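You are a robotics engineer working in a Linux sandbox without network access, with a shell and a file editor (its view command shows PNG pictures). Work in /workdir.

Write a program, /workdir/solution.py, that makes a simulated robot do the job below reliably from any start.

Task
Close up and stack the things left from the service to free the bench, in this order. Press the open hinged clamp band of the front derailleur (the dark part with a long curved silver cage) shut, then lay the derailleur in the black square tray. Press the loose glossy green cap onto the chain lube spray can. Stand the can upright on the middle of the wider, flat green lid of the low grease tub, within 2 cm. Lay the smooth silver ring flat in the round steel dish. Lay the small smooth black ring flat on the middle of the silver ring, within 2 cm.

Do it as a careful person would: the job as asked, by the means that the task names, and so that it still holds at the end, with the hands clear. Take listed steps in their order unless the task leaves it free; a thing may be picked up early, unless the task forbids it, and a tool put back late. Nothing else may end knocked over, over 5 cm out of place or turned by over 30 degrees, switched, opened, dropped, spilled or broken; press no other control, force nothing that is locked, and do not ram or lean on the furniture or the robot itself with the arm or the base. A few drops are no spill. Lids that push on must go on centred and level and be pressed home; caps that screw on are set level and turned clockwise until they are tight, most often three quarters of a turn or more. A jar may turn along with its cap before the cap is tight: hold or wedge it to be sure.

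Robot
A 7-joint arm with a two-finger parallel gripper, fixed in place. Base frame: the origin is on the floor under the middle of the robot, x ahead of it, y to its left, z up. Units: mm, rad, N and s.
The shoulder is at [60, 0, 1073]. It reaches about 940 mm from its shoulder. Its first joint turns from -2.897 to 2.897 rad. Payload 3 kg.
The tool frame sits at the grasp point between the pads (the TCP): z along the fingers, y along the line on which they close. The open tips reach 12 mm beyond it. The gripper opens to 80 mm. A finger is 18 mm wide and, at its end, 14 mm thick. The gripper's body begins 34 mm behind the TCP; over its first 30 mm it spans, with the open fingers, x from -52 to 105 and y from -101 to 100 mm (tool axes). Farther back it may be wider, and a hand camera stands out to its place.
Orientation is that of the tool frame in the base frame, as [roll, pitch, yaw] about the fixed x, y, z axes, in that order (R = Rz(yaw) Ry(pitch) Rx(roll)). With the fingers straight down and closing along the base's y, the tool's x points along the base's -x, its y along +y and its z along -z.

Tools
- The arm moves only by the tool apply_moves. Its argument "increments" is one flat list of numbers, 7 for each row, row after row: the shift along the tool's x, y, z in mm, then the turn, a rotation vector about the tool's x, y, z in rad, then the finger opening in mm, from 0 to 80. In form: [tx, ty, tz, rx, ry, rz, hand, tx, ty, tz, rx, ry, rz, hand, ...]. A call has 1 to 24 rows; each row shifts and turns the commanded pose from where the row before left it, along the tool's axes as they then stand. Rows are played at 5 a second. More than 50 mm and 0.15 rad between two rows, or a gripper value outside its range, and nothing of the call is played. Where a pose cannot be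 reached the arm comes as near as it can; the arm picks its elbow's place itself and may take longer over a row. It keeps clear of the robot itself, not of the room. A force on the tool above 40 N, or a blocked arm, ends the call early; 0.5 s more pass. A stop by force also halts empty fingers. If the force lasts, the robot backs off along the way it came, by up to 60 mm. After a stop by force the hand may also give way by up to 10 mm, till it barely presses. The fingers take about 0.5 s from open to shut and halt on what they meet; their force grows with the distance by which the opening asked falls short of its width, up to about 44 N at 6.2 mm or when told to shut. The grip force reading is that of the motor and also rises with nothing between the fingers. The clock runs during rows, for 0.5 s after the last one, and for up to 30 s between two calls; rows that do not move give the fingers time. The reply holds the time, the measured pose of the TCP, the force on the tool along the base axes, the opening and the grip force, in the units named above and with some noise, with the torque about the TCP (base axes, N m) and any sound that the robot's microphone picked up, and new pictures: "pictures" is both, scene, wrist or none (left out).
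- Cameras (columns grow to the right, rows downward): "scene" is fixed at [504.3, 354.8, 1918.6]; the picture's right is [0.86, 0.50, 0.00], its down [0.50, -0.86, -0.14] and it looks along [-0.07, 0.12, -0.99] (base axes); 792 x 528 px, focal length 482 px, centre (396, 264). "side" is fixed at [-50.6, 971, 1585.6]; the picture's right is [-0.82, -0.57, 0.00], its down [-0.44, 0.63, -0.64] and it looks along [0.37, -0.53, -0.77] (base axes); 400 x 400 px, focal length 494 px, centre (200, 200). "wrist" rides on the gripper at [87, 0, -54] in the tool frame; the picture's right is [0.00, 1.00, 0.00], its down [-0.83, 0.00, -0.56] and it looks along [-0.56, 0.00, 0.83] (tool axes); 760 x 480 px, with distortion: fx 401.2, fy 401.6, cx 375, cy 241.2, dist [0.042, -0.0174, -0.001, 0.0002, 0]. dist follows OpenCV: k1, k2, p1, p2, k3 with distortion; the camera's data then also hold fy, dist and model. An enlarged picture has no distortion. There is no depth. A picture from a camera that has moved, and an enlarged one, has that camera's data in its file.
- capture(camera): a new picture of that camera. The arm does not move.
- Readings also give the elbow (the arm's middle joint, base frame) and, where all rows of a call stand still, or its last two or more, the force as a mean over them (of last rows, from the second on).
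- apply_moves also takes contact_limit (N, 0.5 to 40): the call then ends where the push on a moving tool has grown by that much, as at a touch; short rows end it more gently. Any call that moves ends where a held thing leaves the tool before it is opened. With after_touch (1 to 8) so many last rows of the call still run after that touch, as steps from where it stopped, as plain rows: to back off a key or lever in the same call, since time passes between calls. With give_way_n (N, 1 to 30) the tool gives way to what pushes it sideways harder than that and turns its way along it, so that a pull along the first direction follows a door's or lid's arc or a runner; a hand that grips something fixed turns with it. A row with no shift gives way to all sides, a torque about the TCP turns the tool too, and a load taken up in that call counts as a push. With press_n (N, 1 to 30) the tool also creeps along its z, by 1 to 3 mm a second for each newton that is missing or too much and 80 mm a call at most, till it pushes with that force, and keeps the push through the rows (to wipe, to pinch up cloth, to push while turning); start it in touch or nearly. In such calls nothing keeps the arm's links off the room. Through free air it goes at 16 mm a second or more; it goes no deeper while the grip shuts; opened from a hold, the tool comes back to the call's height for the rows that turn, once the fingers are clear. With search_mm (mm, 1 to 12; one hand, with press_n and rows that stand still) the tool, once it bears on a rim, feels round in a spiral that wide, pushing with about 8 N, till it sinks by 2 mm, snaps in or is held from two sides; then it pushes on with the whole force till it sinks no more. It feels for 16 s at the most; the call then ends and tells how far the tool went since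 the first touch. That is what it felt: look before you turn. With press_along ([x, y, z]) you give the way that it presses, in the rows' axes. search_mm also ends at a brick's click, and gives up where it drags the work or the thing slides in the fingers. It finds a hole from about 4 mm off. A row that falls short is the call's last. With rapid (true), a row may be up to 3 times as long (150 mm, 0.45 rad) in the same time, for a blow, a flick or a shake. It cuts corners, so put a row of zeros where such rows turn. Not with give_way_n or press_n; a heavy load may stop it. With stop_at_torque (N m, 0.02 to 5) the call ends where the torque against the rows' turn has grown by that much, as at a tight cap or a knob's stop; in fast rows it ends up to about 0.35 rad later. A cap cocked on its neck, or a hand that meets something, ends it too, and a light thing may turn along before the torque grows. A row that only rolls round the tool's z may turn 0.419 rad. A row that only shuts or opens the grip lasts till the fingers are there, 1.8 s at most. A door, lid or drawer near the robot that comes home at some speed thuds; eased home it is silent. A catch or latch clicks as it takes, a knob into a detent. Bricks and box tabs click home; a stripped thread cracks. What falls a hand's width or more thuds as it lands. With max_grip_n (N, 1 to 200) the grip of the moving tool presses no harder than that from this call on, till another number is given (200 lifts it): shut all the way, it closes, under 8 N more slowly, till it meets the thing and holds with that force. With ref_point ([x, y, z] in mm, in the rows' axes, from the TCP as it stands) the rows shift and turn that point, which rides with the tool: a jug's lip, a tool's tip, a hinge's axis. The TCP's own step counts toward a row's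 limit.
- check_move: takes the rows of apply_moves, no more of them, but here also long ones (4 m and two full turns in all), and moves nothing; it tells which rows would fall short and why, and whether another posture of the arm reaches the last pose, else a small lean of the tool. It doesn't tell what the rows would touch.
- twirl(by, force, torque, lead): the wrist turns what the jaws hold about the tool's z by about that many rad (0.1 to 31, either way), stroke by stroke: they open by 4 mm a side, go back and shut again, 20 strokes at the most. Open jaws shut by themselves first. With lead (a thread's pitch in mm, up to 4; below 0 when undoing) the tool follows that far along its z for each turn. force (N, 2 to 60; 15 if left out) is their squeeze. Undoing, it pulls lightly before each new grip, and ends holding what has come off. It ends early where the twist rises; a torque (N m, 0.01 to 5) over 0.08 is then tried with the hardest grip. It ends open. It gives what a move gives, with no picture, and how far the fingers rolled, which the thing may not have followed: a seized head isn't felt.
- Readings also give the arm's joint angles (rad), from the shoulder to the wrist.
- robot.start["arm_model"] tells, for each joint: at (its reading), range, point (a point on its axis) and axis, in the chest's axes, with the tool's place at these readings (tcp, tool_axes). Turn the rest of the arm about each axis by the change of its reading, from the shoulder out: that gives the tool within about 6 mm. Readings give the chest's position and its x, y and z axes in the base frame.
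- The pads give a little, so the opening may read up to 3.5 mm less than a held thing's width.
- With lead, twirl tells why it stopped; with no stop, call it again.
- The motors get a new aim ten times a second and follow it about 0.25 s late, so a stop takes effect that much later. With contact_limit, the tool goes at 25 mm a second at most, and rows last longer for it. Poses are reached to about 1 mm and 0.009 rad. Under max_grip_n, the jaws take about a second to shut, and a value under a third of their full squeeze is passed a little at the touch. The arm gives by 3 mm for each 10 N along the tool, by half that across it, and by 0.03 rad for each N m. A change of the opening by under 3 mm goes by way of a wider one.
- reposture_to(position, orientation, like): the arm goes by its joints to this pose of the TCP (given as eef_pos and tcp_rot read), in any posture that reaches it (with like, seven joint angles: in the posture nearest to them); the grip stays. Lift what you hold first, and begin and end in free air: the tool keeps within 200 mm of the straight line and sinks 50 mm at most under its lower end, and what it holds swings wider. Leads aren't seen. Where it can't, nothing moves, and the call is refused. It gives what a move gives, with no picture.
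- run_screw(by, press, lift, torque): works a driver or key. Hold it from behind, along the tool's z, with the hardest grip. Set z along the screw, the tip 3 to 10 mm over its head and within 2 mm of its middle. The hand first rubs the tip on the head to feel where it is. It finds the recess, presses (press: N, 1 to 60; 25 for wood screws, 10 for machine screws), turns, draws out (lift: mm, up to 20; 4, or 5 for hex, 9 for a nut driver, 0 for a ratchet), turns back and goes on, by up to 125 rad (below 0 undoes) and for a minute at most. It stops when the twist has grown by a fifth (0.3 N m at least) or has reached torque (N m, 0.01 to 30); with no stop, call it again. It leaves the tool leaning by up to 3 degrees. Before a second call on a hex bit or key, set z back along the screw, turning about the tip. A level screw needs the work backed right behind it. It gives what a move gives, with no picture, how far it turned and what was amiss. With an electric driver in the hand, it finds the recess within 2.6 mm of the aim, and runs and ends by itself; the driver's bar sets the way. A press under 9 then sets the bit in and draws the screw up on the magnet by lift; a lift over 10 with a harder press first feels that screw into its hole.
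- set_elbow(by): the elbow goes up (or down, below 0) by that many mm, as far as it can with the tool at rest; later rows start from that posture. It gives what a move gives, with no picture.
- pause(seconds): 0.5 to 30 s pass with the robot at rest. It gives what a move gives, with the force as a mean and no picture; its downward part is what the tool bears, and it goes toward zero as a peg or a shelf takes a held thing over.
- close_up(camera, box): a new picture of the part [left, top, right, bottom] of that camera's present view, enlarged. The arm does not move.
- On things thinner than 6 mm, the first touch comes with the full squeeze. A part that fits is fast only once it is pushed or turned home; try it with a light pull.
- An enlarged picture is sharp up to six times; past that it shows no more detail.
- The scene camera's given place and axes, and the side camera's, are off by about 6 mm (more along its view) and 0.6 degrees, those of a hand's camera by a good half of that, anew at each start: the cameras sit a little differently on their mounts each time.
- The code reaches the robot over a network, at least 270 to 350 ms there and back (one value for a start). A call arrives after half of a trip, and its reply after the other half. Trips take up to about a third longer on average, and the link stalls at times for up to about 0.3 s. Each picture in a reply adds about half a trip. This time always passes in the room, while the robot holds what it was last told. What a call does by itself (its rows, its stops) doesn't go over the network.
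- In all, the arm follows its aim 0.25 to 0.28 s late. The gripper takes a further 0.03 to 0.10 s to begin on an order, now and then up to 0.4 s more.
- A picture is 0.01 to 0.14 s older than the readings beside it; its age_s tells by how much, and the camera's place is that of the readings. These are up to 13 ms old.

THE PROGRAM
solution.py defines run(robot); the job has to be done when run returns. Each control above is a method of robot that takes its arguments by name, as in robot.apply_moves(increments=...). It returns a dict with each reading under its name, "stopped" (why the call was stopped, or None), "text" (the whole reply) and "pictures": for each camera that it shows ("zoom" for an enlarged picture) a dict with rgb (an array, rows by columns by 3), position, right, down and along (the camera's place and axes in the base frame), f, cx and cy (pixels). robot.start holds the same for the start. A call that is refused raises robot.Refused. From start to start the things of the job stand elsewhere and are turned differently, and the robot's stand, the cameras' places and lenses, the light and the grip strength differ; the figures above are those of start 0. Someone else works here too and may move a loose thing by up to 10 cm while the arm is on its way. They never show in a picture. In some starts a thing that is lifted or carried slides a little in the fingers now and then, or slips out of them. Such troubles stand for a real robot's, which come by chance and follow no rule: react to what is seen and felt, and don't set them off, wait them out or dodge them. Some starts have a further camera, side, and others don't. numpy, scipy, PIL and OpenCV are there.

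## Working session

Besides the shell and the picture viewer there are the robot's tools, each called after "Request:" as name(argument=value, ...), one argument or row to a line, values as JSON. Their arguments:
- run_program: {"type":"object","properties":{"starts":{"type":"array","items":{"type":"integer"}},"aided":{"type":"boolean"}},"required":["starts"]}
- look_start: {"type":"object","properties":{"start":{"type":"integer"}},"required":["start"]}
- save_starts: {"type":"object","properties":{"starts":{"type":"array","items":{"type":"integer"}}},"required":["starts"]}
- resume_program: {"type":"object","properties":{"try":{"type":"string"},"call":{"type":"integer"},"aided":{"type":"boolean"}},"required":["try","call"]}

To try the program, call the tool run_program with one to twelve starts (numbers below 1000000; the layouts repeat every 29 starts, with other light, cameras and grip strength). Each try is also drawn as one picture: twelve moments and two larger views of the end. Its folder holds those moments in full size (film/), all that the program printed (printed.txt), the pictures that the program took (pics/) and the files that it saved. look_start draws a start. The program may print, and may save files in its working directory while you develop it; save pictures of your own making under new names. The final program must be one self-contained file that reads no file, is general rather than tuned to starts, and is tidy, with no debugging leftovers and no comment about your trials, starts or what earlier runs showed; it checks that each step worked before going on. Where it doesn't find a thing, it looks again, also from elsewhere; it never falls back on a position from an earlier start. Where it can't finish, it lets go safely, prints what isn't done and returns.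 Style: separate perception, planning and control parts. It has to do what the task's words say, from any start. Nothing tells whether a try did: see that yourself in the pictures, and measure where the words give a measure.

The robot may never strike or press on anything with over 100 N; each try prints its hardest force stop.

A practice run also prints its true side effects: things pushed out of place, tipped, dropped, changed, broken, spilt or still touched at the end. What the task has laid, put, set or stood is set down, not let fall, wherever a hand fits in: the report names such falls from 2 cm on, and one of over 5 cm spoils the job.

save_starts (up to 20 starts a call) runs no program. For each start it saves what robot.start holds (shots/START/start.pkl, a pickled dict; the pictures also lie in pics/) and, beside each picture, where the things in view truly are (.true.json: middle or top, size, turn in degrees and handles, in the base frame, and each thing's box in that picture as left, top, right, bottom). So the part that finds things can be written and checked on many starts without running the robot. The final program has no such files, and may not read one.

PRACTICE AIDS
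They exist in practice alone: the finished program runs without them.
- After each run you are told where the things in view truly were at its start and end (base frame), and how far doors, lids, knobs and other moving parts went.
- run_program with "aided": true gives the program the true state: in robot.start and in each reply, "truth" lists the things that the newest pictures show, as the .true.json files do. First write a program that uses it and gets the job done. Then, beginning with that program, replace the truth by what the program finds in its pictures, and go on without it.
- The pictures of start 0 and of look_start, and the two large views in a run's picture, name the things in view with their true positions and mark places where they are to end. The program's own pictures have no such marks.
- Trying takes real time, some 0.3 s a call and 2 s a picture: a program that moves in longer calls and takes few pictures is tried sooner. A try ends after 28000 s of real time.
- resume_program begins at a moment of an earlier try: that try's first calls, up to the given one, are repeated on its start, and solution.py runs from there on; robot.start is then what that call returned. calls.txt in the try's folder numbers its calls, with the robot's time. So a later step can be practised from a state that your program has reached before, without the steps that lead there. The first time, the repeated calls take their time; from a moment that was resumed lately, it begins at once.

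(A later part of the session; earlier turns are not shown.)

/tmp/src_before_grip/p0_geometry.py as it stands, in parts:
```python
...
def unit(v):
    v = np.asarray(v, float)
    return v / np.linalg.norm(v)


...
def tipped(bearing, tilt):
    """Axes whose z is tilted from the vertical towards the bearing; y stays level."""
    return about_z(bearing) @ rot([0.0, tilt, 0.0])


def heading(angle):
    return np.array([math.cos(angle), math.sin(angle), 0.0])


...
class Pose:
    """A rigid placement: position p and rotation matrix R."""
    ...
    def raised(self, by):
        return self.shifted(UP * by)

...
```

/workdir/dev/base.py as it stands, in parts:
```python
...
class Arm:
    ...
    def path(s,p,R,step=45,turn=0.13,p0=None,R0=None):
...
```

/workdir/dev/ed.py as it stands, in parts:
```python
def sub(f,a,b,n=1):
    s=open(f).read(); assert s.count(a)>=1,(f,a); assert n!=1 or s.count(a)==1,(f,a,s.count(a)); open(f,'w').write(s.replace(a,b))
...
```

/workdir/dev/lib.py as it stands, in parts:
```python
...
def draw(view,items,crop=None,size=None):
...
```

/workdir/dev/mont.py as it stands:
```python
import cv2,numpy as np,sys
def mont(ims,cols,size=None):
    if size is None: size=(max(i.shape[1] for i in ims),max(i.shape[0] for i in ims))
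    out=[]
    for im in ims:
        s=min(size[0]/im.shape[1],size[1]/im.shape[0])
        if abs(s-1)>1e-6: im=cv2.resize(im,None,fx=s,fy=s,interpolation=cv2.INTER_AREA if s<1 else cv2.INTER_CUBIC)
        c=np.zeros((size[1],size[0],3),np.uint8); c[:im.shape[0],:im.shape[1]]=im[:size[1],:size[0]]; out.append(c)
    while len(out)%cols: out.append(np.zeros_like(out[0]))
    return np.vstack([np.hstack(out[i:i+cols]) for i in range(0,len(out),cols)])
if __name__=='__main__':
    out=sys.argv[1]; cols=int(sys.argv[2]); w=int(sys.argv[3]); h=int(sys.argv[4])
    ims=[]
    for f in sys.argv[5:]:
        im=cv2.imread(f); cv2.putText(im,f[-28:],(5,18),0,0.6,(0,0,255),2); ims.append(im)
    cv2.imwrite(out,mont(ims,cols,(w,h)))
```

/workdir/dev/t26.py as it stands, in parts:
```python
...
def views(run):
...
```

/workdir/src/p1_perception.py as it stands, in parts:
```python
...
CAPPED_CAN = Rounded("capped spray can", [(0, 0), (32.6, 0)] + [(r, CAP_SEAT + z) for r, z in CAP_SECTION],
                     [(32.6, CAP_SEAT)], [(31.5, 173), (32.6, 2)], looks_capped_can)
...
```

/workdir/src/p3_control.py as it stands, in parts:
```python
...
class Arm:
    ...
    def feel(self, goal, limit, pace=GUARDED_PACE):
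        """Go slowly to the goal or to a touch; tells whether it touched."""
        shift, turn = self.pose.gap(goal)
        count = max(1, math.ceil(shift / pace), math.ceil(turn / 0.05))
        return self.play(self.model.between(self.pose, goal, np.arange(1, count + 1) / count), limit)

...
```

```bash
cd /workdir && cat src/p4_job.py; cat dev/debug.py; cat dev/t26.py; cat dev/ed.py; cat dev/sum.py; cat dev/x_slip.py
```

```text
# ======================================================================================
# The job: each step, the check that it holds, and their order
# ======================================================================================

TRIES_A_STEP, TRIES_IN_ALL = 6, 24
Step = namedtuple("Step", "name do holds")


class Job:
    def __init__(self, robot):
        self.handler = Handler(robot)
        self.arm, self.planner, self.bench = self.handler.arm, self.handler.planner, self.handler.bench
        self.steps = [Step("press the clamp band shut", self.shut_band, self.band_is_shut),
                      Step("lay the derailleur in the tray", self.lay_derailleur, self.derailleur_is_in_tray),
                      Step("press the cap onto the can", self.press_cap, self.cap_is_on),
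                      Step("stand the can on the grease tub", self.stand_can, self.can_is_on_tub),
                      Step("lay the silver ring in the dish", self.lay_silver_ring, self.silver_ring_is_in_dish),
                      Step("lay the black ring on the silver ring", self.lay_black_ring, self.black_ring_is_on_silver)]
        self.done, self.doubted = set(), set()

    # ------------------------------------------------------------------------ the steps

    def shut_band(self):
        handler, arm = self.handler, self.arm
        handler.find(DERAILLEUR)
        arm.jaws = 0.0
        start = handler.approach(DERAILLEUR, lambda: self.planner.band_press(arm.pose), 55)
        pose = self.bench.poses[DERAILLEUR]
        arm.settle(start)
        arm.play([Pose(pose.world(point), start.R) for point in band_stroke()[1:]], 15.0)
        pressed = Pose(pose.world(BAND_PRESSED), start.R)
        arm.move(arm.pose.raised(10), GUARDED_PACE)
        arm.creep(pressed.raised(10))
        touched = arm.feel(pressed.raised(-7), 10.0, 1.0)
        height = arm.pose.p[2] - pressed.p[2]
        handler.travel(arm.pose.raised(80))
        may_rock = DERAILLEUR in self.bench.upset
        if not may_rock and (not touched or abs(height) > 3):
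            raise Setback("the fingers did not come to rest on the shut band")

    def lay_derailleur(self):
        def place(hold):
            tray = self.bench.poses[TRAY]
            wheels = tray.local(clutter(self.handler.found_in[TRAY], tray.p + UP * 9, 125))
            inside = np.all(np.abs(wheels[:, :2]) < np.array(TRAY_INSIDE) - 10, axis=1)
            return self.planner.in_tray(hold, wheels[inside], self.arm.pose)

        if DERAILLEUR in self.bench.upset:  # A fall may have sprung the band.
            self.shut_band()
        self.handler.find(TRAY)
        self.handler.take(DERAILLEUR, place, 90)
        self.handler.put(TRAY, place, 60, 120)

    def centring_on(self, target, rise):
        return lambda hold: self.planner.centred(hold, target, rise, self.arm.pose)

    def press_cap(self):
        handler, arm, place = self.handler, self.arm, self.centring_on(CAN, CAP_SEAT)
        if CAP in self.bench.upset:
            handler.stand_up(CAP)
        handler.find(CAN)
        handler.take(CAP, place, 60)
        seat = handler.approach(CAN, lambda: place(handler.hold), 48)
        handler.travel(seat.raised(48))
        arm.settle(seat.raised(42))
        unladen = arm.weight()
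        handler.set_down(seat)
        for force in (15.0, 25.0, 33.0):
            arm.feel(seat.raised(-15), force, 1.0)
            if arm.heard("snap") or self.can_comes_along(seat, unladen):
                break
        else:
            raise Setback("the cap did not go home")
        del self.bench.poses[CAN]
        handler.hold = Hold(CAPPED_CAN, handler.hold.grip, handler.hold.pose @ Pose(-UP * CAP_SEAT))
        handler.let_go(70)

    def can_comes_along(self, seat, unladen):
        """Try the cap with a light pull: when it is fast, the hand bears the can's weight."""
        self.arm.move(seat.raised(6), TOUCH_PACE)
        fast = self.arm.weight() > unladen + 1.4
        self.arm.feel(seat.raised(-8), 5.0, 1.0)
        return fast

    def stand_can(self):
        if CAPPED_CAN in self.bench.upset:
            self.handler.stand_up(CAPPED_CAN)
        self.stack(CAPPED_CAN, TUB, TUB.height, 22, 70)

    def lay_silver_ring(self):
        self.stack(SILVER_RING, DISH, DISH_FLOOR, 75, 110)

    def lay_black_ring(self):
        self.stack(BLACK_RING, SILVER_RING, SILVER_RING.height, 55, 100)

    def stack(self, shape, target, top, rise, retreat):
        place = self.centring_on(target, top)
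        self.handler.find(target)
        self.handler.take(shape, place, 55)
        self.handler.put(target, place, rise, retreat)

    # ------------------------------------------------------------------------ the checks

    def band_is_shut(self):
        """The band is looked at along its hinge, from the side on which nothing covers it."""
        known = self.bench.poses[DERAILLEUR]
        self.handler.aim_camera(known.world(BAND_CENTRE), -known.R[:, 0])
        pose = self.handler.find(DERAILLEUR)
        return band_opening(self.handler.view, pose) < math.radians(7)

    def derailleur_is_in_tray(self):
        pose, tray = self.handler.find(DERAILLEUR), self.bench.poses.get(TRAY)
        return tray is not None and bool(np.all(np.abs(tray.local(pose.p)[:2]) < np.array(TRAY_INSIDE) - 15))

    def cap_is_on(self):
        pose = self.handler.find(CAPPED_CAN)
        if green_share(self.handler.view, pose, disc(24, 160)) < 0.3:
            self.bench.poses[CAN] = self.bench.poses.pop(CAPPED_CAN)
            self.bench.upset.add(CAP)
        return CAPPED_CAN in self.bench.poses

    def rests_on(self, shape, target, within):
        pose, under = self.handler.find(shape), self.bench.poses[target]
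        return flat_distance(pose.p, under.p) < within and pose.p[2] > under.p[2] + 5

    def can_is_on_tub(self):
        return self.rests_on(CAPPED_CAN, TUB, 10)

    def silver_ring_is_in_dish(self):
        return self.rests_on(SILVER_RING, DISH, 35)

    def black_ring_is_on_silver(self):
        return self.rests_on(BLACK_RING, SILVER_RING, 6)

    # ------------------------------------------------------------------------ the order

    def undone(self):
        return [step for step in self.steps if step not in self.done]

    def review(self):
        """Look again at the steps that are in doubt, and reopen those that no longer hold."""
        for step in self.steps:
            if step in self.doubted & self.done and not step.holds():
                print(f"{step.name}: it no longer holds")
                self.done.remove(step)
            self.doubted.discard(step)

    def attempt(self, step):
        """Do a step and check it. Till it holds, the step before it is in doubt; after the last, the earlier ones."""
        self.doubted.update(self.steps[:self.steps.index(step)][-1:])
        step.do()
        if not step.holds():
            raise Setback("it does not hold")
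        self.done.add(step)
        self.doubted = set() if self.undone() else set(self.steps[:-2])

    def work(self):
        self.handler.survey([CAN, CAP, TUB, DISH, SILVER_RING, BLACK_RING, TRAY, DERAILLEUR])
        tried = []
        for _ in range(TRIES_IN_ALL):
            try:
                self.review()
                if not self.undone() or tried.count(self.undone()[0]) == TRIES_A_STEP:
                    return
                tried.append(self.undone()[0])
                self.attempt(tried[-1])
            except Setback as setback:
                print(f"{tried[-1].name}: {setback}")
                self.handler.recover()


def run(robot):
    job = Job(robot)
    try:
        job.work()
    except Exception as reason:  # Whatever ends the work, the hand must still be freed.
        print(f"Stopping: {reason}")
    job.handler.recover()
    print("Not done: " + "; ".join(step.name for step in job.undone()) if job.undone() else "All steps are done.")


# ---------------------------------------------------------------- development logging
import time as _t, pickle as _pk
_LOG = open("log.txt", "w")
_T0 = _t.time()
def _log(*a): print("%5.0f" % (_t.time() - _T0), *a, file=_LOG, flush=True)
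_NAMES = {"derailleur": "front derailleur", "black tray": "gear tray", "spray can": "chain lube can", "capped spray can": "chain lube can",
          "grease tub": "grease tub lid", "silver ring": "headset cup", "steel dish": "parts dish", "black ring": "headset spacer", "green cap": "lid"}
_TRUTH = {}; _JOB = []
def _f(v, n=1): return "[" + " ".join(("%." + str(n) + "f") % x for x in v) + "]"
class _Spy:
    def __init__(s, r): s.r = r; s.start = r.start; s.Refused = r.Refused; s.n = 0; s.take(r.start)
    def take(s, rep):
        for t in rep.get("truth") or []:
            if t["name"] == "derailleur clamp band":
                if abs(t["now"] - _TRUTH.get("band", 100)) > 0.9: _log("      band truth", t["now"]); _TRUTH["band"] = t["now"]
            if t["name"] not in _NAMES.values(): continue
            if t["name"] == "gear tray" and "tilt" not in t: continue
            old = _TRUTH.get(t["name"]); _TRUTH[t["name"]] = t
            if "top" in t: t["centre"] = t["top"]
            if old and "centre" in t and "centre" in old and (np.abs(np.array(t["centre"]) - old["centre"]).max() > 3 or abs((t.get("tilt") or 0) - (old.get("tilt") or 0)) > 2):
                far = "eef_pos" in rep and flat_distance(rep["eef_pos"], t["centre"]) > 50
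                if _JOB and _JOB[0].handler.hold and _NAMES[_JOB[0].handler.hold.shape.name] == t["name"]: continue
                _log("      TRUTH-MOVED" if far else "      truth", t["name"], t["centre"], t.get("yaw"), "tilt", t.get("tilt"), "was", old["centre"])
    def held(s, rep):
        h = _JOB and _JOB[0].handler.hold
        if not h or "eef_pos" not in rep: return ""
        t = [t for t in rep.get("truth") or [] if t["name"] == _NAMES[h.shape.name]]
        if not t: return ""
        tool = Pose(rep["eef_pos"], Rotation.from_euler("xyz", rep["tcp_rot"]).as_matrix()); b = tool @ h.pose
        mid = b.world([0, 0, {"derailleur": 18.4, "capped spray can": 81}.get(h.shape.name, h.shape.height / 2)])
        return "| HELD true-tool %s true-belief %s tilt %s/%.0f" % (_f(tool.local(t[0]["centre"]), 0), _f(np.array(t[0]["centre"]) - mid, 0), t[0].get("tilt"), math.degrees(b.tilt))
    def __getattr__(s, name):
        def call(**k):
            rep = getattr(s.r, name)(**k); s.n += 1
            extra = [l for l in rep.get("text", "").splitlines() if l.startswith("heard") or "reach" in l]
            if name == "capture": _log("#%d capture" % s.n, k["camera"], "eef", _f(_JOB[0].arm.pose.p))
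            elif "eef_pos" in rep:
                _log("#%d" % s.n, name[:5], "%2d" % (len(k.get("increments", [])) // 7), k.get("contact_limit", ""), "t%.0f" % rep["time_s"], _f(rep["eef_pos"]), "F", _f(rep["force"]), "op", rep["opening"], "q", _f(rep["joint angles"], 1),
                     ("touch" if "as much as was asked" in (rep["stopped"] or "") else "STOP " + rep["stopped"][:200] if rep["stopped"] else ""), *extra, s.held(rep))
            s.take(rep)
            return rep
        return call
def _wrap(cls, name, show):
    old = getattr(cls, name)
    def new(self, *a, **k):
        out = old(self, *a, **k); show(self, out, *a); return out
    setattr(cls, name, new)
def _seen(bench, out, view, shape, *a):
    if out is None: return _log("   NOT seen", shape.name); 
    t = _TRUTH.get(_NAMES[shape.name]); err = ""
    if t: err = "err " + _f(out.p[:2] - np.array(t.get("centre", t.get("top"))[:2]))
    _log("   seen", shape.name, _f(out.p), "yaw %.0f tilt %.0f" % (math.degrees(out.yaw), math.degrees(out.tilt)), "match %.2f share %.2f" % shape_support(view, shape, out), err)
_wrap(Bench, "recognise", _seen)
_wrap(Job, "__init__", lambda j, *a: (_JOB.append(j), _log("   camera", _f(j.handler.camera.p, 2), _f(rotvec(j.handler.camera.R), 5))))
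_wrap(Bench, "leads", lambda b, out, view, shape, *a: _log("   leads", shape.name, *[_f(s.pose.p[:2], 0) + "%.2f" % (s.match + s.score) for s in out[:3]]))
_wrap(Planner, "best", lambda p, out, *a: _log("   plan %.2f" % out[0], *([_f(p.model.split(out[1]), 2)] if len(out) > 1 else [])))
def _wrapf(name, show):
    old = globals()[name]
    def new(*a, **k):
        out = old(*a, **k); show(out, *a); return out
    globals()[name] = new
_wrapf("calibrate", lambda out, *a: _log("   calibrate", out and (_f(out[0].p), _f(rotvec(out[0].R), 4), "%.2f" % out[1])))
_wrapf("band_opening", lambda out, *a: _log("   band %.0f" % math.degrees(out)))
_wrapf("held_pose", lambda out, view, shape, expected, tool: _log("   held", shape.name, "shift", _f((out.p - expected.p) @ tool.R), "turn %.3f" % out.gap(expected)[1], "match %.2f -> %.2f" % (shape_support(view, shape, expected)[0], shape_support(view, shape, out)[0])))
_print = print
def print(*a, **k):
    _print(*a, **k)
    if "file" not in k: _log("PRINT", *a)
_run = run
def run(robot):
    _run(_Spy(robot))
    _log("end")
# dataset of ring candidates (true and false) in wrist pictures
import sys; sys.path.insert(0,'/workdir/dev')
from rl import *
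def views(run):
    lines=open(f'/workdir/runs/{run}/log.txt').read().splitlines(); op=80; held=False; cal=False
    for l in lines:
        m=re.search(r' op (\S+)',l)
        if m: op=float(m.group(1))
        m=re.search(r'#(\d+) capture wrist',l)
        if m:
            v=cview(run,int(m.group(1)))
            if v.tool is None:
                cam=Pose([87,0,-54],np.column_stack([[0,1,0],[-.83,0,-.56],[-.56,0,.83]])); cam.R=Rotation.from_matrix(cam.R).as_matrix(); v.tool=v.given@cam.inverse()
            for h in finger_hulls(op): v.hide(v.tool.world(h))
            yield int(m.group(1)),v
def truths(run,name):
    out=[]
    for l in open(f'/workdir/runs/{run}/log.txt'):
        m=re.search(r'  seen '+name+r' \[(\S+) (\S+) (\S+)\].*err \[(\S+) (\S+)\]',l)
        if m: a=[float(x) for x in m.groups()]; out.append([a[0]-a[3],a[1]-a[4],a[2]])
    return np.array(out)
if __name__=='__main__':
    out=[]
    for run in sys.argv[2:]:
        z=calib(run)[1]
        for n,v in views(run):
            c=v.on_plane([[380,200]],z)[0]
            for shape in (BLACK_RING,SILVER_RING):
                T=truths(run,shape.name)
                if not len(T): continue
                for s in search_upright(v,shape,c[:2]-260,c[:2]+260,z,6):
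                    if s.share<0.5: continue
                    s=refitted(v,shape,s) if s.match>0.55 else s
                    d=np.linalg.norm(T[:,:2]-s.pose.p[:2],axis=1); k=d.argmin()
                    out.append((run,n,shape.name,s.pose.p,s.match,s.score,d[k],T[k,2]-z,float(v.mm_per_pixel(s.pose.p))))
        print(run,len(out),flush=True); pickle.dump(out,open(sys.argv[1],"wb"))
    pickle.dump(out,open(sys.argv[1],'wb'))
def sub(f,a,b,n=1):
    s=open(f).read(); assert s.count(a)>=1,(f,a); assert n!=1 or s.count(a)==1,(f,a,s.count(a)); open(f,'w').write(s.replace(a,b))
G='src/p0_geometry.py'; V='src/p1_perception.py'; P='src/p2_planning.py'; C='src/p3_control.py'; J='src/p4_job.py'
import sys,re,glob,os
for pat in sys.argv[1:]:
  for d in sorted(glob.glob('/workdir/runs/%s*'%pat)):
    print('==',d.split('/')[-1]); last=''; prev=None; cnt=0; nre=0
    for l in open(d+'/log.txt'):
        l=l.rstrip(); m=re.search(r'#\d+',l)
        if m: last=m.group()
        show=any(k in l for k in ('PRINT','NOT','STOP','TRUTH-','calibrate','reach'))
        if 'heard' in l and 'snap' not in l: show=True
        if ' seen ' in l and 'NOT' not in l:
            mt=float(re.search(r'match (\S+)',l).group(1)); e=re.search(r'err \[(\S+) (\S+)\]',l)
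            show|= mt<0.7 or bool(e and abs(complex(float(e.group(1)),float(e.group(2))))>3.5)
        if ' held ' in l and 'shift' in l:
            v=[float(x) for x in re.search(r'shift \[(.*?)\]',l).group(1).split()]; t=float(re.search(r'turn (\S+)',l).group(1))
            show|= max(map(abs,v))>3 or t>0.05 or float(l.split()[-1])<0.5
        if ' plan ' in l and False: show=True
        if 'All steps are done' in l: show=False
        if 'calibrate' in l and abs(float(l.split("'")[-2])-759.6)<1.0: show=False
        if 'band truth' in l: pass
        if 'gear tray' in l and 'TRUTH' in l and '763.0]' in l: show=False
        if 'band truth' in l and last and int(last[1:])>42 and float(l.split()[-1])>2: show=True
        if '   band ' in l and 'truth' not in l and not l.endswith((' 0',' 5')): show=True
        m=re.search(r'HELD true-tool \[(.*?)\] true-belief \[(.*?)\] tilt (\d+)/(\d+)',l)
        if m:
            cur=[float(x) for x in m.group(1).split()]+[float(m.group(3))-float(m.group(4))]
            if prev and max(abs(a-b) for a,b in zip(cur,prev))>2.5 and 'touch' not in l: show=True
            prev=cur
        elif re.match(r' *\d+ #\d+ apply',l): prev=None
        if 'set_e' in l or 'repos' in l: nre+=1
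        if show and cnt<int(os.environ.get('N',25)): cnt+=1; print(last.ljust(5),re.sub(r' +',' ',re.sub(r'q \[.*?\]','',l))[:230])

# ---- development: let the load go in mid carry, once for each listed thing
import random
_WHICH = [DERAILLEUR, SILVER_RING, BLACK_RING]; _STEPS = [0, 1, 4, 5]
_move = Arm.move
def _move2(arm, goal, pace):
    h = _JOB[0].handler
    if not h.hold or h.hold.shape not in _WHICH or flat_distance(arm.pose.p, goal.p) < 40: return _move(arm, goal, pace)
    _WHICH.remove(h.hold.shape); rnd = random.Random(int(h.robot.start["eef_pos"][0] * 10) + len(_WHICH))
    way = arm.model.leg(arm.pose, goal, pace); k = rnd.randrange(0, max(1, len(way) - 2)); way = way[:k + 3]
    if len(way) > 24: arm.play(way[:-12]); k -= len(way) - 12; way = way[-12:]
    rows = [[*a.local(b.p), *rotvec(a.R.T @ b.R), 0 if i < k else 80] for i, (a, b) in enumerate(zip([arm.pose] + way, way))]
    arm.read(h.robot.apply_moves(increments=np.ravel(rows).tolist())); arm.set_jaws(0)
    raise Setback("deliberate slip at height %.0f" % (arm.pose.p[2] - h.bench.height))
Arm.move = _move2
_init = Job.__init__
def _init2(job, robot):
    _init(job, robot); job.steps = [job.steps[k] for k in _STEPS]
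Job.__init__ = _init2
```

```bash
cd /workdir && ls runs | tail -30 && grep -n -B14 -A6 "did not come to rest on the shut" runs/032_start8/log.txt | cut -c1-220 | head -60
```

```text
021_start12
021_start15
021_start19
021_start22
021_start24
021_start3
021_start5
022_start12
023_start19
023_start24
023_start5
024_start27
025_start24
026_start24
026_start3
027_start12
027_start24
028_start12
028_start19
029_start19
030_start14
030_start8
031_start14
031_start8
032_start1
032_start10
032_start17
032_start22
032_start6
032_start8
108-  170    seen derailleur [644.0 299.5 760.5] yaw -151 tilt 0 match 0.93 share 1.00 err [1.0 0.5]
109-  170    plan 0.09 [683.00 0.55 827.04 0.00 0.00 -1.52]
110-  172 #69 apply  9  t169 [642.1 354.0 1026.0] F [-0.1 0.0 -0.1] op 0.1 q [0.6 0.4 -0.0 1.6 0.0 1.1 -1.5]  
111-  173 #70 apply 10  t172 [644.2 357.3 881.8] F [0.1 0.0 -0.4] op 0.1 q [0.6 0.6 -0.0 1.7 0.0 0.9 -1.5]  
112-  174 #71 capture wrist eef [644.2 357.3 881.8]
113-  176    seen derailleur [643.2 299.6 760.5] yaw -151 tilt 0 match 0.83 share 0.81 err [0.2 0.6]
114-  178 #72 apply 13 7.0 t178 [641.9 355.1 827.0] F [0.1 -0.3 -0.5] op 0.1 q [0.6 0.7 -0.0 1.7 0.0 0.8 -1.6]  
115-  180 #73 apply 20 15.0 t182 [672.4 301.7 806.9] F [0.5 0.6 -0.7] op 0.1 q [0.5 0.8 -0.0 1.7 0.0 0.7 -1.6]  
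116-  180       band truth 8.4
117-  181 #74 apply  4  t184 [671.3 302.2 816.8] F [-0.4 1.0 -0.2] op 0.1 q [0.5 0.7 -0.0 1.7 0.0 0.7 -1.6]  
118-  181 #75 apply  4 7.0 t186 [664.0 317.3 816.9] F [-0.3 0.9 0.2] op 0.1 q [0.5 0.7 -0.0 1.7 0.0 0.7 -1.6]  
119-  183 #76 apply 17 10.0 t190 [664.5 317.2 807.0] F [-2.3 -1.6 7.2] op 0.1 q [0.5 0.8 -0.0 1.7 0.0 0.7 -1.6]  
120-  183       band truth -0.0
121-  183 #77 apply  3  t191 [664.2 317.5 882.8] F [0.1 0.2 -0.1] op 0.1 q [0.5 0.6 -0.0 1.7 0.0 0.9 -1.6]  
122:  183 PRINT press the clamp band shut: the fingers did not come to rest on the shut band
123-  184 #78 pause  0  t194 [664.2 317.6 882.7] F [0.1 -0.2 -0.1] op 0.1 q [0.5 0.6 -0.0 1.7 0.0 0.9 -1.6]  
124-  185 #79 apply  6  t196 [664.0 317.4 1027.1] F [-0.3 -0.4 -0.7] op 0.1 q [0.5 0.5 -0.0 1.6 0.0 1.1 -1.6]  
125-  185    plan 0.02 [643.50 0.37 1025.52 0.00 0.00 -1.47]
126-  185 #80 apply  4  t198 [660.3 229.7 1024.9] F [-0.1 0.2 -0.3] op 0.1 q [0.4 0.3 -0.1 1.8 0.0 1.1 -1.5]  
127-  186 #81 apply  1  t199 [660.8 231.0 1025.3] F [0.0 -0.2 0.5] op 0.1 q [0.5 0.3 -0.1 1.7 0.0 1.1 -1.5]  
128-  187 #82 capture wrist eef [660.8 231.0 1025.3]
```

```bash
cd /workdir && for d in runs/02[4-9]* runs/03*; do awk -v d=$d '/seen derailleur/{z=$6} / apply [ 0-9]+ 10.0 /{print d, z, $0; exit}' $d/log.txt; done | sed 's/q \[[^]]*\]//' | cut -c1-170; cat dev/rl.py; sed -n 1,60p dev/lib.py
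```

```text
runs/030_start14 760.2]    61 #28 apply 18 10.0 t88 [691.7 -82.6 807.1] F [-1.0 0.8 0.8] op 0.0  touch 
runs/031_start14 759.1]    88 #50 apply 18 10.0 t128 [694.7 -84.1 806.9] F [-1.4 0.3 1.2] op 0.0  touch 
runs/031_start8 760.8]   108 #66 apply 18 10.0 t164 [664.8 316.5 807.1] F [-0.5 -0.6 2.0] op 0.0  touch 
runs/032_start1 759.7]   135 #53 apply 18 10.0 t135 [433.2 -471.9 807.0] F [-0.9 0.3 1.2] op 0.2  touch 
runs/032_start10 760.2]   135 #47 apply 18 10.0 t131 [518.7 412.5 807.1] F [-0.8 0.2 1.3] op 0.0  touch 
runs/032_start17 759.8]   136 #51 apply 18 10.0 t136 [616.4 -88.3 806.8] F [-1.8 0.1 3.3] op 0.0  touch 
runs/032_start22 759.9]   131 #46 apply 17 10.0 t123 [716.6 -52.7 807.0] F [-1.0 0.3 0.8] op 0.1  touch 
runs/032_start6 760.7]   134 #49 apply 18 10.0 t131 [486.2 242.0 807.0] F [-1.4 -0.5 3.1] op 0.1  touch 
runs/032_start8 760.5]   183 #76 apply 17 10.0 t190 [664.5 317.2 807.0] F [-2.3 -1.6 7.2] op 0.1   
from lib import *
import re
def calib(run):
    import os
    if os.path.exists(f'/workdir/runs/{run}/cal.json'):
        p,r,z=json.load(open(f'/workdir/runs/{run}/cal.json')); return Pose(p,rot(r)),z
    for l in open(f'/workdir/runs/{run}/log.txt'):
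        m=re.search(r"calibrate \('\[(.*?)\]', '\[(.*?)\]', '(.*?)'",l)
        if m: return Pose([float(x) for x in m.group(1).split()],rot([float(x) for x in m.group(2).split()])),float(m.group(3))
def capmap(run):
    ns=[int(re.search(r'#(\d+) capture',l).group(1)) for l in open(f'/workdir/runs/{run}/log.txt') if ' capture ' in l]
    fs=[f[:-4] for f in sorted(glob.glob(f'/workdir/runs/{run}/pics/*.png'),key=lambda f:int(f.split('/')[-1].split('_')[0])) if not f.split('/')[-1].startswith('000')]
    return dict(zip(ns,fs))
def run_cam(run):
    from truth import start
    d=pic(f'/workdir/runs/{run}/pics/000_wrist'); s=int(run.split('start')[1])
    m=[re.search(r'camera \[(.*?)\] \[(.*?)\]',l) for l in open(f'/workdir/runs/{run}/log.txt') if ' camera [' in l]
    if m: return Pose([float(x) for x in m[0].group(1).split()],rot([float(x) for x in m[0].group(2).split()]))
def cview(run,n,with_tool=False):
    f=capmap(run)[n]; d=pic(f)
    if not f.endswith('wrist'): return View(d)
    cam=run_cam(run); given=tool=None
    if cam:
        l=[l for l in open(f'/workdir/runs/{run}/log.txt') if f'#{n} capture' in l][0]
        tool=Pose([float(x) for x in re.search(r'eef \[(.*?)\]',l).group(1).split()],camera_pose(d).R@cam.R.T); given=tool@cam
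    v=View(d,given,calib(run)[0]); v.tool=tool
    return v
import glob,json,pickle,sys,time
_src=''.join(open(f).read() for f in sorted(glob.glob('/workdir/src/p*.py')))
open('/tmp/sol_cat.py','w').write(_src)
exec(compile(_src,'/tmp/sol_cat.py','exec'))
from mont import mont
def pic(path):
    d=json.load(open(path+'.json')); d['rgb']=np.ascontiguousarray(cv2.imread(path+'.png')[:,:,::-1]); return d
def pkl(run,n):
    return list(pickle.load(open(f'/workdir/runs/{run}/{n}.pkl','rb'))['pictures'].values())[0]
def draw(view,items,crop=None,size=None):
    im=np.ascontiguousarray(view.rgb[:,:,::-1]).copy(); k=1
    allp=[]
    for shape,pose in items:
        P,_=shape.edges(pose.local(view.pose.p)); allp.append(view.project(pose.world(P)))
    o=np.zeros(2)
    if crop and allp:
        a=np.vstack(allp); c=(a.min(0)+a.max(0))/2; h=max((a.max(0)-a.min(0)).max()*crop/2,20); o=c-h; k=size/(2*h)
        im=cv2.warpAffine(im,np.array([[k,0,-o[0]*k],[0,k,-o[1]*k]]),(size,size),flags=cv2.INTER_CUBIC)
    for uv in allp:
        for u,v in (uv-o)*k:
            if abs(u)<1e4 and abs(v)<1e4: cv2.circle(im,(int(round(u*16)),int(round(v*16))),12,(0,0,255),-1,cv2.LINE_AA,4)
    return im
```

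```bash
cd /workdir && python - <<'E'
import sys; sys.path.insert(0,'dev')
from ed import *
sub(J,"arm.feel(pressed.raised(-7), 10.0, 1.0)","arm.feel(pressed.raised(-11), 10.0, 1.0)")
E
grep -n "capped spray\|PRINT\|chain lube" runs/032_start6/log.txt | cut -c1-200 | sed -n 1,60p; echo; grep -n "capped spray\|PRINT\|chain lube" runs/032_start8/log.txt | cut -c1-200 | sed -n 1,60p; cat dev/mont.py
```

```text
116:  180 PRINT lay the derailleur in the tray: deliberate slip at height 89
217:  291 PRINT press the cap onto the can: deliberate slip at height 202
274:  352    seen capped spray can [9.2 741.2 760.7] yaw 0 tilt 0 match 0.91 share 1.00 err [0.2 -0.8]
285:  361    seen capped spray can [9.3 741.9 760.7] yaw 0 tilt 0 match 0.85 share 1.00 err [0.3 -0.1]
292:  364    seen capped spray can [9.5 741.5 760.7] yaw 0 tilt 0 match 0.91 share 1.00 err [0.5 -0.5]
305:  371 PRINT stand the can on the grease tub: deliberate slip at height 224
309:  381    seen capped spray can [62.0 740.7 793.3] yaw 123 tilt 90 match 0.68 share 0.92 err [28.0 -42.3]
314:  388    NOT seen capped spray can
316:  396    leads capped spray can
318:  406    leads capped spray can [67 737]1.19 [-30 882]1.18
322:  415    NOT seen capped spray can
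328:  425    NOT seen capped spray can
337:  442    leads capped spray can [81 723]1.49
345:  454    NOT seen capped spray can
347:  467    leads capped spray can [66 737]1.18 [-30 882]1.17 [53 632]1.11
352:  480    NOT seen capped spray can
357:  491    NOT seen capped spray can
362:  502    seen capped spray can [60.0 740.6 793.3] yaw 121 tilt 90 match 0.64 share 0.77 err [26.0 -42.4]
375:  513    seen capped spray can [67.7 729.2 793.3] yaw 122 tilt 90 match 0.68 share 1.00 err [33.7 -53.8]
389:  527    seen capped spray can [69.4 726.8 793.3] yaw 122 tilt 90 match 0.76 share 0.90 err [35.4 -56.2]
403:  537       truth chain lube can [41.0, 783.0, 793.0] -148.0 tilt 90 was [47.0, 786.0, 793.0]
412:  545    NOT seen capped spray can
414:  554    leads capped spray can [87 722]1.17
418:  563    NOT seen capped spray can
420:  572    leads capped spray can [-17 883]1.20 [78 735]1.19
425:  579    NOT seen capped spray can
430:  587    NOT seen capped spray can
438:  600    leads capped spray can [89 723]1.49
446:  612    NOT seen capped spray can
448:  620    leads capped spray can [64 711]1.25 [-14 877]1.23
453:  627    NOT seen capped spray can
458:  633    NOT seen capped spray can
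473:  646    seen capped spray can [81.3 734.8 761.0] yaw -121 tilt 6 match 0.64 share 0.29 err [37.3 -50.2]
478:  651    NOT seen capped spray can
483:  654    NOT seen capped spray can
490:  662    NOT seen capped spray can
495:  667    NOT seen capped spray can
503:  674    NOT seen capped spray can
510:  682    NOT seen capped spray can
518:  689    NOT seen capped spray can
523:  692    NOT seen capped spray can
529:  696    NOT seen capped spray can
536:  702    NOT seen capped spray can
541:  705    NOT seen capped spray can
548:  708    NOT seen capped spray can
553:  712    NOT seen capped spray can
559:  716    NOT seen capped spray can
564:  719    NOT seen capped spray can
569:  721    NOT seen capped spray can
574:  724    NOT seen capped spray can
575:  724 PRINT Stopping: the capped spray can was not found
577:  725 PRINT Not done: stand the can on the grease tub; lay the silver ring in the dish; lay the black ring on the silver ring

122:  183 PRINT press the clamp band shut: the fingers did not come to rest on the shut band
179:  251 PRINT lay the derailleur in the tray: deliberate slip at height 92
274:  349 PRINT press the cap onto the can: deliberate slip at height 213
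456:  563    seen capped spray can [101.6 785.2 760.5] yaw 0 tilt 0 match 0.91 share 1.00 err [0.6 0.2]
468:  573    seen capped spray can [101.6 785.0 760.5] yaw 0 tilt 0 match 0.91 share 1.00 err [0.6 0.0]
478:  578    seen capped spray can [100.9 785.4 760.5] yaw 0 tilt 0 match 0.96 share 1.00 err [-0.1 0.4]
492:  587 PRINT stand the can on the grease tub: deliberate slip at height 244
498:  589       TRUTH-MOVED chain lube can [173.0, 803.0, 793.0] 41.0 tilt 90 was [269.0, 652.0, 896.0]
501:  590       TRUTH-MOVED chain lube can [127.0, 764.0, 793.0] -139.0 tilt 90 was [173.0, 803.0, 793.0]
505:  596    seen capped spray can [166.0 714.0 793.1] yaw 130 tilt 90 match 0.69 share 0.93 err [41.0 -48.0]
510:  603    seen capped spray can [166.8 712.5 793.1] yaw 130 tilt 90 match 0.64 share 1.00 err [41.8 -49.5]
519:  608    seen capped spray can [166.8 712.5 793.1] yaw 130 tilt 90 match 0.64 share 1.00 err [41.8 -49.5]
532:  620    seen capped spray can [167.6 712.2 793.1] yaw 130 tilt 90 match 0.77 share 0.90 err [42.6 -49.8]
561:  639    NOT seen capped spray can
563:  646    leads capped spray can
565:  654    leads capped spray can [147 715]1.32
569:  660    seen capped spray can [142.5 717.5 793.1] yaw 131 tilt 90 match 0.68 share 1.00 err [40.5 -45.5]
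578:  664    seen capped spray can [142.9 716.9 793.1] yaw 131 tilt 90 match 0.68 share 1.00 err [40.9 -46.1]
592:  675    seen capped spray can [145.2 713.0 793.1] yaw 130 tilt 90 match 0.77 share 0.92 err [43.2 -50.0]
621:  694    NOT seen capped spray can
623:  701    leads capped spray can
625:  708    leads capped spray can [121 733]1.28
629:  714    NOT seen capped spray can
637:  726    leads capped spray can [103 731]1.23
646:  737    NOT seen capped spray can
648:  743    leads capped spray can [105 710]1.30
653:  749    NOT seen capped spray can
667:  761    NOT seen capped spray can
672:  764    NOT seen capped spray can
678:  768    NOT seen capped spray can
683:  771    NOT seen capped spray can
690:  779    seen capped spray can [103.5 749.8 793.1] yaw 131 tilt 90 match 0.74 share 0.86 err [26.5 -31.2]
703:  785    seen capped spray can [118.2 732.5 793.1] yaw 130 tilt 90 match 0.68 share 1.00 err [41.2 -48.5]
717:  796    seen capped spray can [119.6 731.6 793.1] yaw 131 tilt 90 match 0.75 share 0.90 err [42.6 -49.4]
742:  812    NOT seen capped spray can
744:  819    leads capped spray can
746:  825    leads capped spray can [62 727]1.28
750:  831    NOT seen capped spray can
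758:  843    leads capped spray can [40 725]1.22
767:  852    NOT seen capped spray can
769:  857    leads capped spray can [61 726]1.28
774:  863    NOT seen capped spray can
786:  873    NOT seen capped spray can
791:  876    NOT seen capped spray can
798:  884    NOT seen capped spray can
805:  891    NOT seen capped spray can
811:  894    NOT seen capped spray can
819:  901    NOT seen capped spray can
823:  906    NOT seen capped spray can
828:  910    NOT seen capped spray can
834:  915    NOT seen capped spray can
842:  921    NOT seen capped spray can
847:  927    NOT seen capped spray can
852:  931    NOT seen capped spray can
858:  933    NOT seen capped spray can
864:  937    NOT seen capped spray can
870:  939    NOT seen capped spray can
875:  942    NOT seen capped spray can
880:  945    NOT seen capped spray can
886:  948    NOT seen capped spray can
import cv2,numpy as np,sys
def mont(ims,cols,size=None):
    if size is None: size=(max(i.shape[1] for i in ims),max(i.shape[0] for i in ims))
    out=[]
    for im in ims:
        s=min(size[0]/im.shape[1],size[1]/im.shape[0])
        if abs(s-1)>1e-6: im=cv2.resize(im,None,fx=s,fy=s,interpolation=cv2.INTER_AREA if s<1 else cv2.INTER_CUBIC)
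        c=np.zeros((size[1],size[0],3),np.uint8); c[:im.shape[0],:im.shape[1]]=im[:size[1],:size[0]]; out.append(c)
    while len(out)%cols: out.append(np.zeros_like(out[0]))
    return np.vstack([np.hstack(out[i:i+cols]) for i in range(0,len(out),cols)])
if __name__=='__main__':
    out=sys.argv[1]; cols=int(sys.argv[2]); w=int(sys.argv[3]); h=int(sys.argv[4])
    ims=[]
    for f in sys.argv[5:]:
        im=cv2.imread(f); cv2.putText(im,f[-28:],(5,18),0,0.6,(0,0,255),2); ims.append(im)
    cv2.imwrite(out,mont(ims,cols,(w,h)))
```

```bash
cd /workdir && grep -n "capture wrist" runs/032_start6/log.txt | awk -F: '$1>300 && $1<440' | cut -c1-90; grep -n "capture wrist" runs/032_start8/log.txt | awk -F: '$1>500 && $1<700' | cut -c1-90; sed -n 300,312p runs/032_start6/log.txt | cut -c1-250; sed -n 385,412p runs/032_start6/log.txt | sed 's/q \[[^]]*\]//' | cut -c1-250
```

```text
308:  374 #194 capture wrist eef [133.8 646.6 1025.3]
313:  384 #197 capture wrist eef [45.2 709.6 1052.0]
321:  409 #201 capture wrist eef [49.2 705.6 1051.9]
327:  421 #205 capture wrist eef [-27.5 792.0 1050.4]
344:  449 #218 capture wrist eef [80.4 688.1 1051.5]
351:  471 #222 capture wrist eef [65.9 700.9 1050.9]
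356:  484 #225 capture wrist eef [-29.6 792.8 1051.5]
361:  494 #228 capture wrist eef [53.9 597.0 1050.1]
374:  506 #231 capture wrist eef [60.7 705.1 1051.7]
388:  518 #234 capture wrist eef [39.6 774.1 853.0]
411:  541 #248 capture wrist eef [102.2 694.6 1025.6]
417:  556 #251 capture wrist eef [105.0 690.7 1051.1]
424:  576 #255 capture wrist eef [8.1 796.4 1050.5]
429:  582 #258 capture wrist eef [87.9 701.5 1050.7]
504:  592 #316 capture wrist eef [281.6 661.1 1068.2]
509:  599 #319 capture wrist eef [189.5 736.8 1052.8]
531:  613 #322 capture wrist eef [133.6 753.0 851.3]
560:  636 #341 capture wrist eef [160.9 679.2 1025.2]
568:  657 #345 capture wrist eef [162.2 687.4 1050.7]
591:  669 #348 capture wrist eef [109.3 757.2 854.0]
620:  691 #367 capture wrist eef [137.7 697.3 1025.4]
628:  711 #371 capture wrist eef [136.6 702.7 1050.0]
645:  733 #384 capture wrist eef [120.0 701.0 1051.8]
652:  746 #388 capture wrist eef [121.0 680.3 1052.0]
666:  759 #399 capture wrist eef [319.1 366.8 1026.3]
671:  763 #402 capture wrist eef [462.6 198.3 1026.3]
677:  767 #406 capture wrist eef [784.8 42.4 1025.6]
682:  770 #409 capture wrist eef [734.5 266.9 1026.0]
689:  775 #414 capture wrist eef [241.1 703.6 1025.8]
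  369 #189 apply  4  t466 [10.5 740.8 984.1] F [0.1 -0.1 -2.4] op 65.8 q [1.5 0.7 0.3 1.3 -0.2 1.2 0.7]  | HELD true-tool [0 1 72] true-belief [-0 1 -0] tilt 0/0
  369       truth lid [10.0, 741.0, 984.0] -26.0 tilt 0 was [11.0, 741.0, 928.0]
  370 #190 apply 10  t469 [134.8 647.3 983.9] F [-0.6 -0.4 -0.7] op 79.6 q [1.2 0.4 0.2 1.8 -0.1 1.0 0.6]  | HELD true-tool [-41 163 192] true-belief [-102 135 -119] tilt 90/0
  370       TRUTH-MOVED lid [-7.0, 843.0, 793.0] 33.0 tilt 90 was [10.0, 741.0, 984.0]
  371 #191 apply  3  t471 [134.8 646.9 984.2] F [0.5 0.3 0.3] op 0.2 q [1.2 0.4 0.2 1.8 -0.1 1.0 0.6]  | HELD true-tool [-43 163 191] true-belief [-100 137 -119] tilt 90/0
  371 PRINT stand the can on the grease tub: deliberate slip at height 224
  372 #192 pause  0  t474 [134.8 646.9 984.1] F [-0.5 0.3 -0.9] op 0.2 q [1.2 0.4 0.2 1.8 -0.1 1.0 0.6]  | HELD true-tool [-43 163 191] true-belief [-100 137 -119] tilt 90/0
  372 #193 apply  2  t475 [133.8 646.6 1025.3] F [0.0 0.7 -0.2] op 0.2 q [1.2 0.4 0.2 1.7 -0.1 1.1 0.6]  
  374 #194 capture wrist eef [133.8 646.6 1025.3]
  381    seen capped spray can [62.0 740.7 793.3] yaw 123 tilt 90 match 0.68 share 0.92 err [28.0 -42.3]
  381    plan 0.00 [709.47 1.59 1051.40 0.00 0.00 0.54]
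  383 #195 apply  5  t482 [45.2 710.2 1050.8] F [-0.7 0.6 -0.3] op 0.2 q [1.4 0.6 0.3 1.4 -0.2 1.3 0.6]  
  383 #196 apply  1  t483 [45.2 709.6 1052.0] F [-0.4 0.3 -0.7] op 0.2 q [1.4 0.6 0.3 1.4 -0.2 1.3 0.6]  
  514    plan 1.31 [774.18 1.60 797.75 0.00 0.00 -0.54]
  516 #232 apply  7  t600 [39.1 773.1 1024.7] F [-0.6 -0.3 -1.0] op 79.8   
  517 #233 apply 11  t603 [39.6 774.1 853.0] F [-0.4 0.0 -0.1] op 79.8   
  518 #234 capture wrist eef [39.6 774.1 853.0]
  527    seen capped spray can [69.4 726.8 793.3] yaw 122 tilt 90 match 0.76 share 0.90 err [35.4 -56.2]
  530 #235 apply  7 7.0 t613 [41.3 772.2 826.2] F [0.2 -1.5 0.2] op 79.8   
  530 #236 apply 10 6.0 t616 [40.6 771.4 798.4] F [-0.1 0.8 -0.5] op 79.8   
  531 #237 apply  3  t618 [40.5 771.1 798.0] F [0.3 -0.8 -0.1] op 65.3   
  532 #238 apply  6  t620 [40.9 770.8 812.7] F [0.3 -0.5 -3.6] op 65.2   | HELD true-tool [-15 0 6] true-belief [7 -12 -1] tilt 90/90
  532       TRUTH-MOVED lid [-5.0, 844.0, 807.0] 33.0 tilt 90 was [-6.0, 844.0, 793.0]
  532    plan 8.32 [773.12 1.58 798.00 0.00 -0.00 -0.54]
  533 #239 apply  2  t622 [53.7 773.1 828.1] F [0.3 -1.3 -3.9] op 65.2   | HELD true-tool [-14 0 5] true-belief [7 -12 -0] tilt 90/90
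  533       TRUTH-MOVED lid [9.0, 847.0, 822.0] 32.0 tilt 90 was [-5.0, 844.0, 807.0]
  534 #240 apply  3 7.0 t623 [53.9 773.4 816.5] F [0.6 -0.3 -3.2] op 65.2   | HELD true-tool [-14 -1 5] true-belief [8 -11 -1] tilt 90/90
  534       TRUTH-MOVED lid [9.0, 847.0, 811.0] 32.0 tilt 90 was [9.0, 847.0, 822.0]
  536 #241 apply 21 4.0 t627 [54.0 774.1 798.4] F [0.1 -0.8 -2.1] op 65.2  touch | HELD true-tool [-14 -0 5] true-belief [8 -12 -1] tilt 90/90
  536       TRUTH-MOVED lid [9.0, 848.0, 793.0] 32.0 tilt 90 was [9.0, 847.0, 811.0]
  537 #242 apply  3  t629 [54.0 774.1 798.4] F [0.5 -0.2 -0.2] op 79.9   
  537       truth chain lube can [41.0, 783.0, 793.0] -148.0 tilt 90 was [47.0, 786.0, 793.0]
  537       TRUTH-MOVED lid [3.0, 844.0, 793.0] 32.0 tilt 90 was [9.0, 848.0, 793.0]
  538 #243 apply  6  t631 [54.2 773.7 828.7] F [0.2 -0.3 -0.1] op 79.9   
  538 #244 apply  2  t632 [55.2 773.1 868.1] F [0.9 0.7 1.1] op 79.9   
  538    plan 0.01 [696.36 1.51 1025.65 0.00 0.00 -0.58]
  539 #245 apply  6  t634 [55.5 772.5 1026.3] F [-0.8 1.0 0.3] op 79.9   
  540 #246 apply  4  t636 [101.2 695.8 1025.4] F [-0.1 -0.6 -0.9] op 79.9   
  540 #247 apply  1  t637 [102.2 694.6 1025.6] F [-0.7 0.4 0.3] op 79.9   
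  541 #248 capture wrist eef [102.2 694.6 1025.6]
  545    NOT seen capped spray can
```

```bash
cd /workdir && cat > dev/t40.py <<'E'
import sys; sys.path.insert(0,'/workdir/dev')
from t26 import *
def true_pose(mid,lid):
    ax=unit(np.array(lid,float)-mid); b=math.atan2(ax[1],ax[0]); R=tipped(b,math.pi/2)
    return Pose(np.array(mid,float)-81*R[:,2],R)
if __name__=='__main__':
    ims=[]
    V6=dict(views('032_start6')); V8=dict(views('032_start8'))
    p6=true_pose([47,786,793],[-6,844,793])
    for n in (194,197,201,231): ims.append(draw(V6[n],[(CAPPED_CAN,p6)],1.5,500))
    p8=Pose(np.array([125,762,793.])-81*heading(math.radians(130)),tipped(math.radians(130),math.pi/2))
    for n in (316,319): ims.append(draw(V8[n],[(CAPPED_CAN,p8)],1.5,500))
    cv2.imwrite('view/m1.png',mont(ims,3))
E
python dev/t40.py
```

```text
(no output)
```

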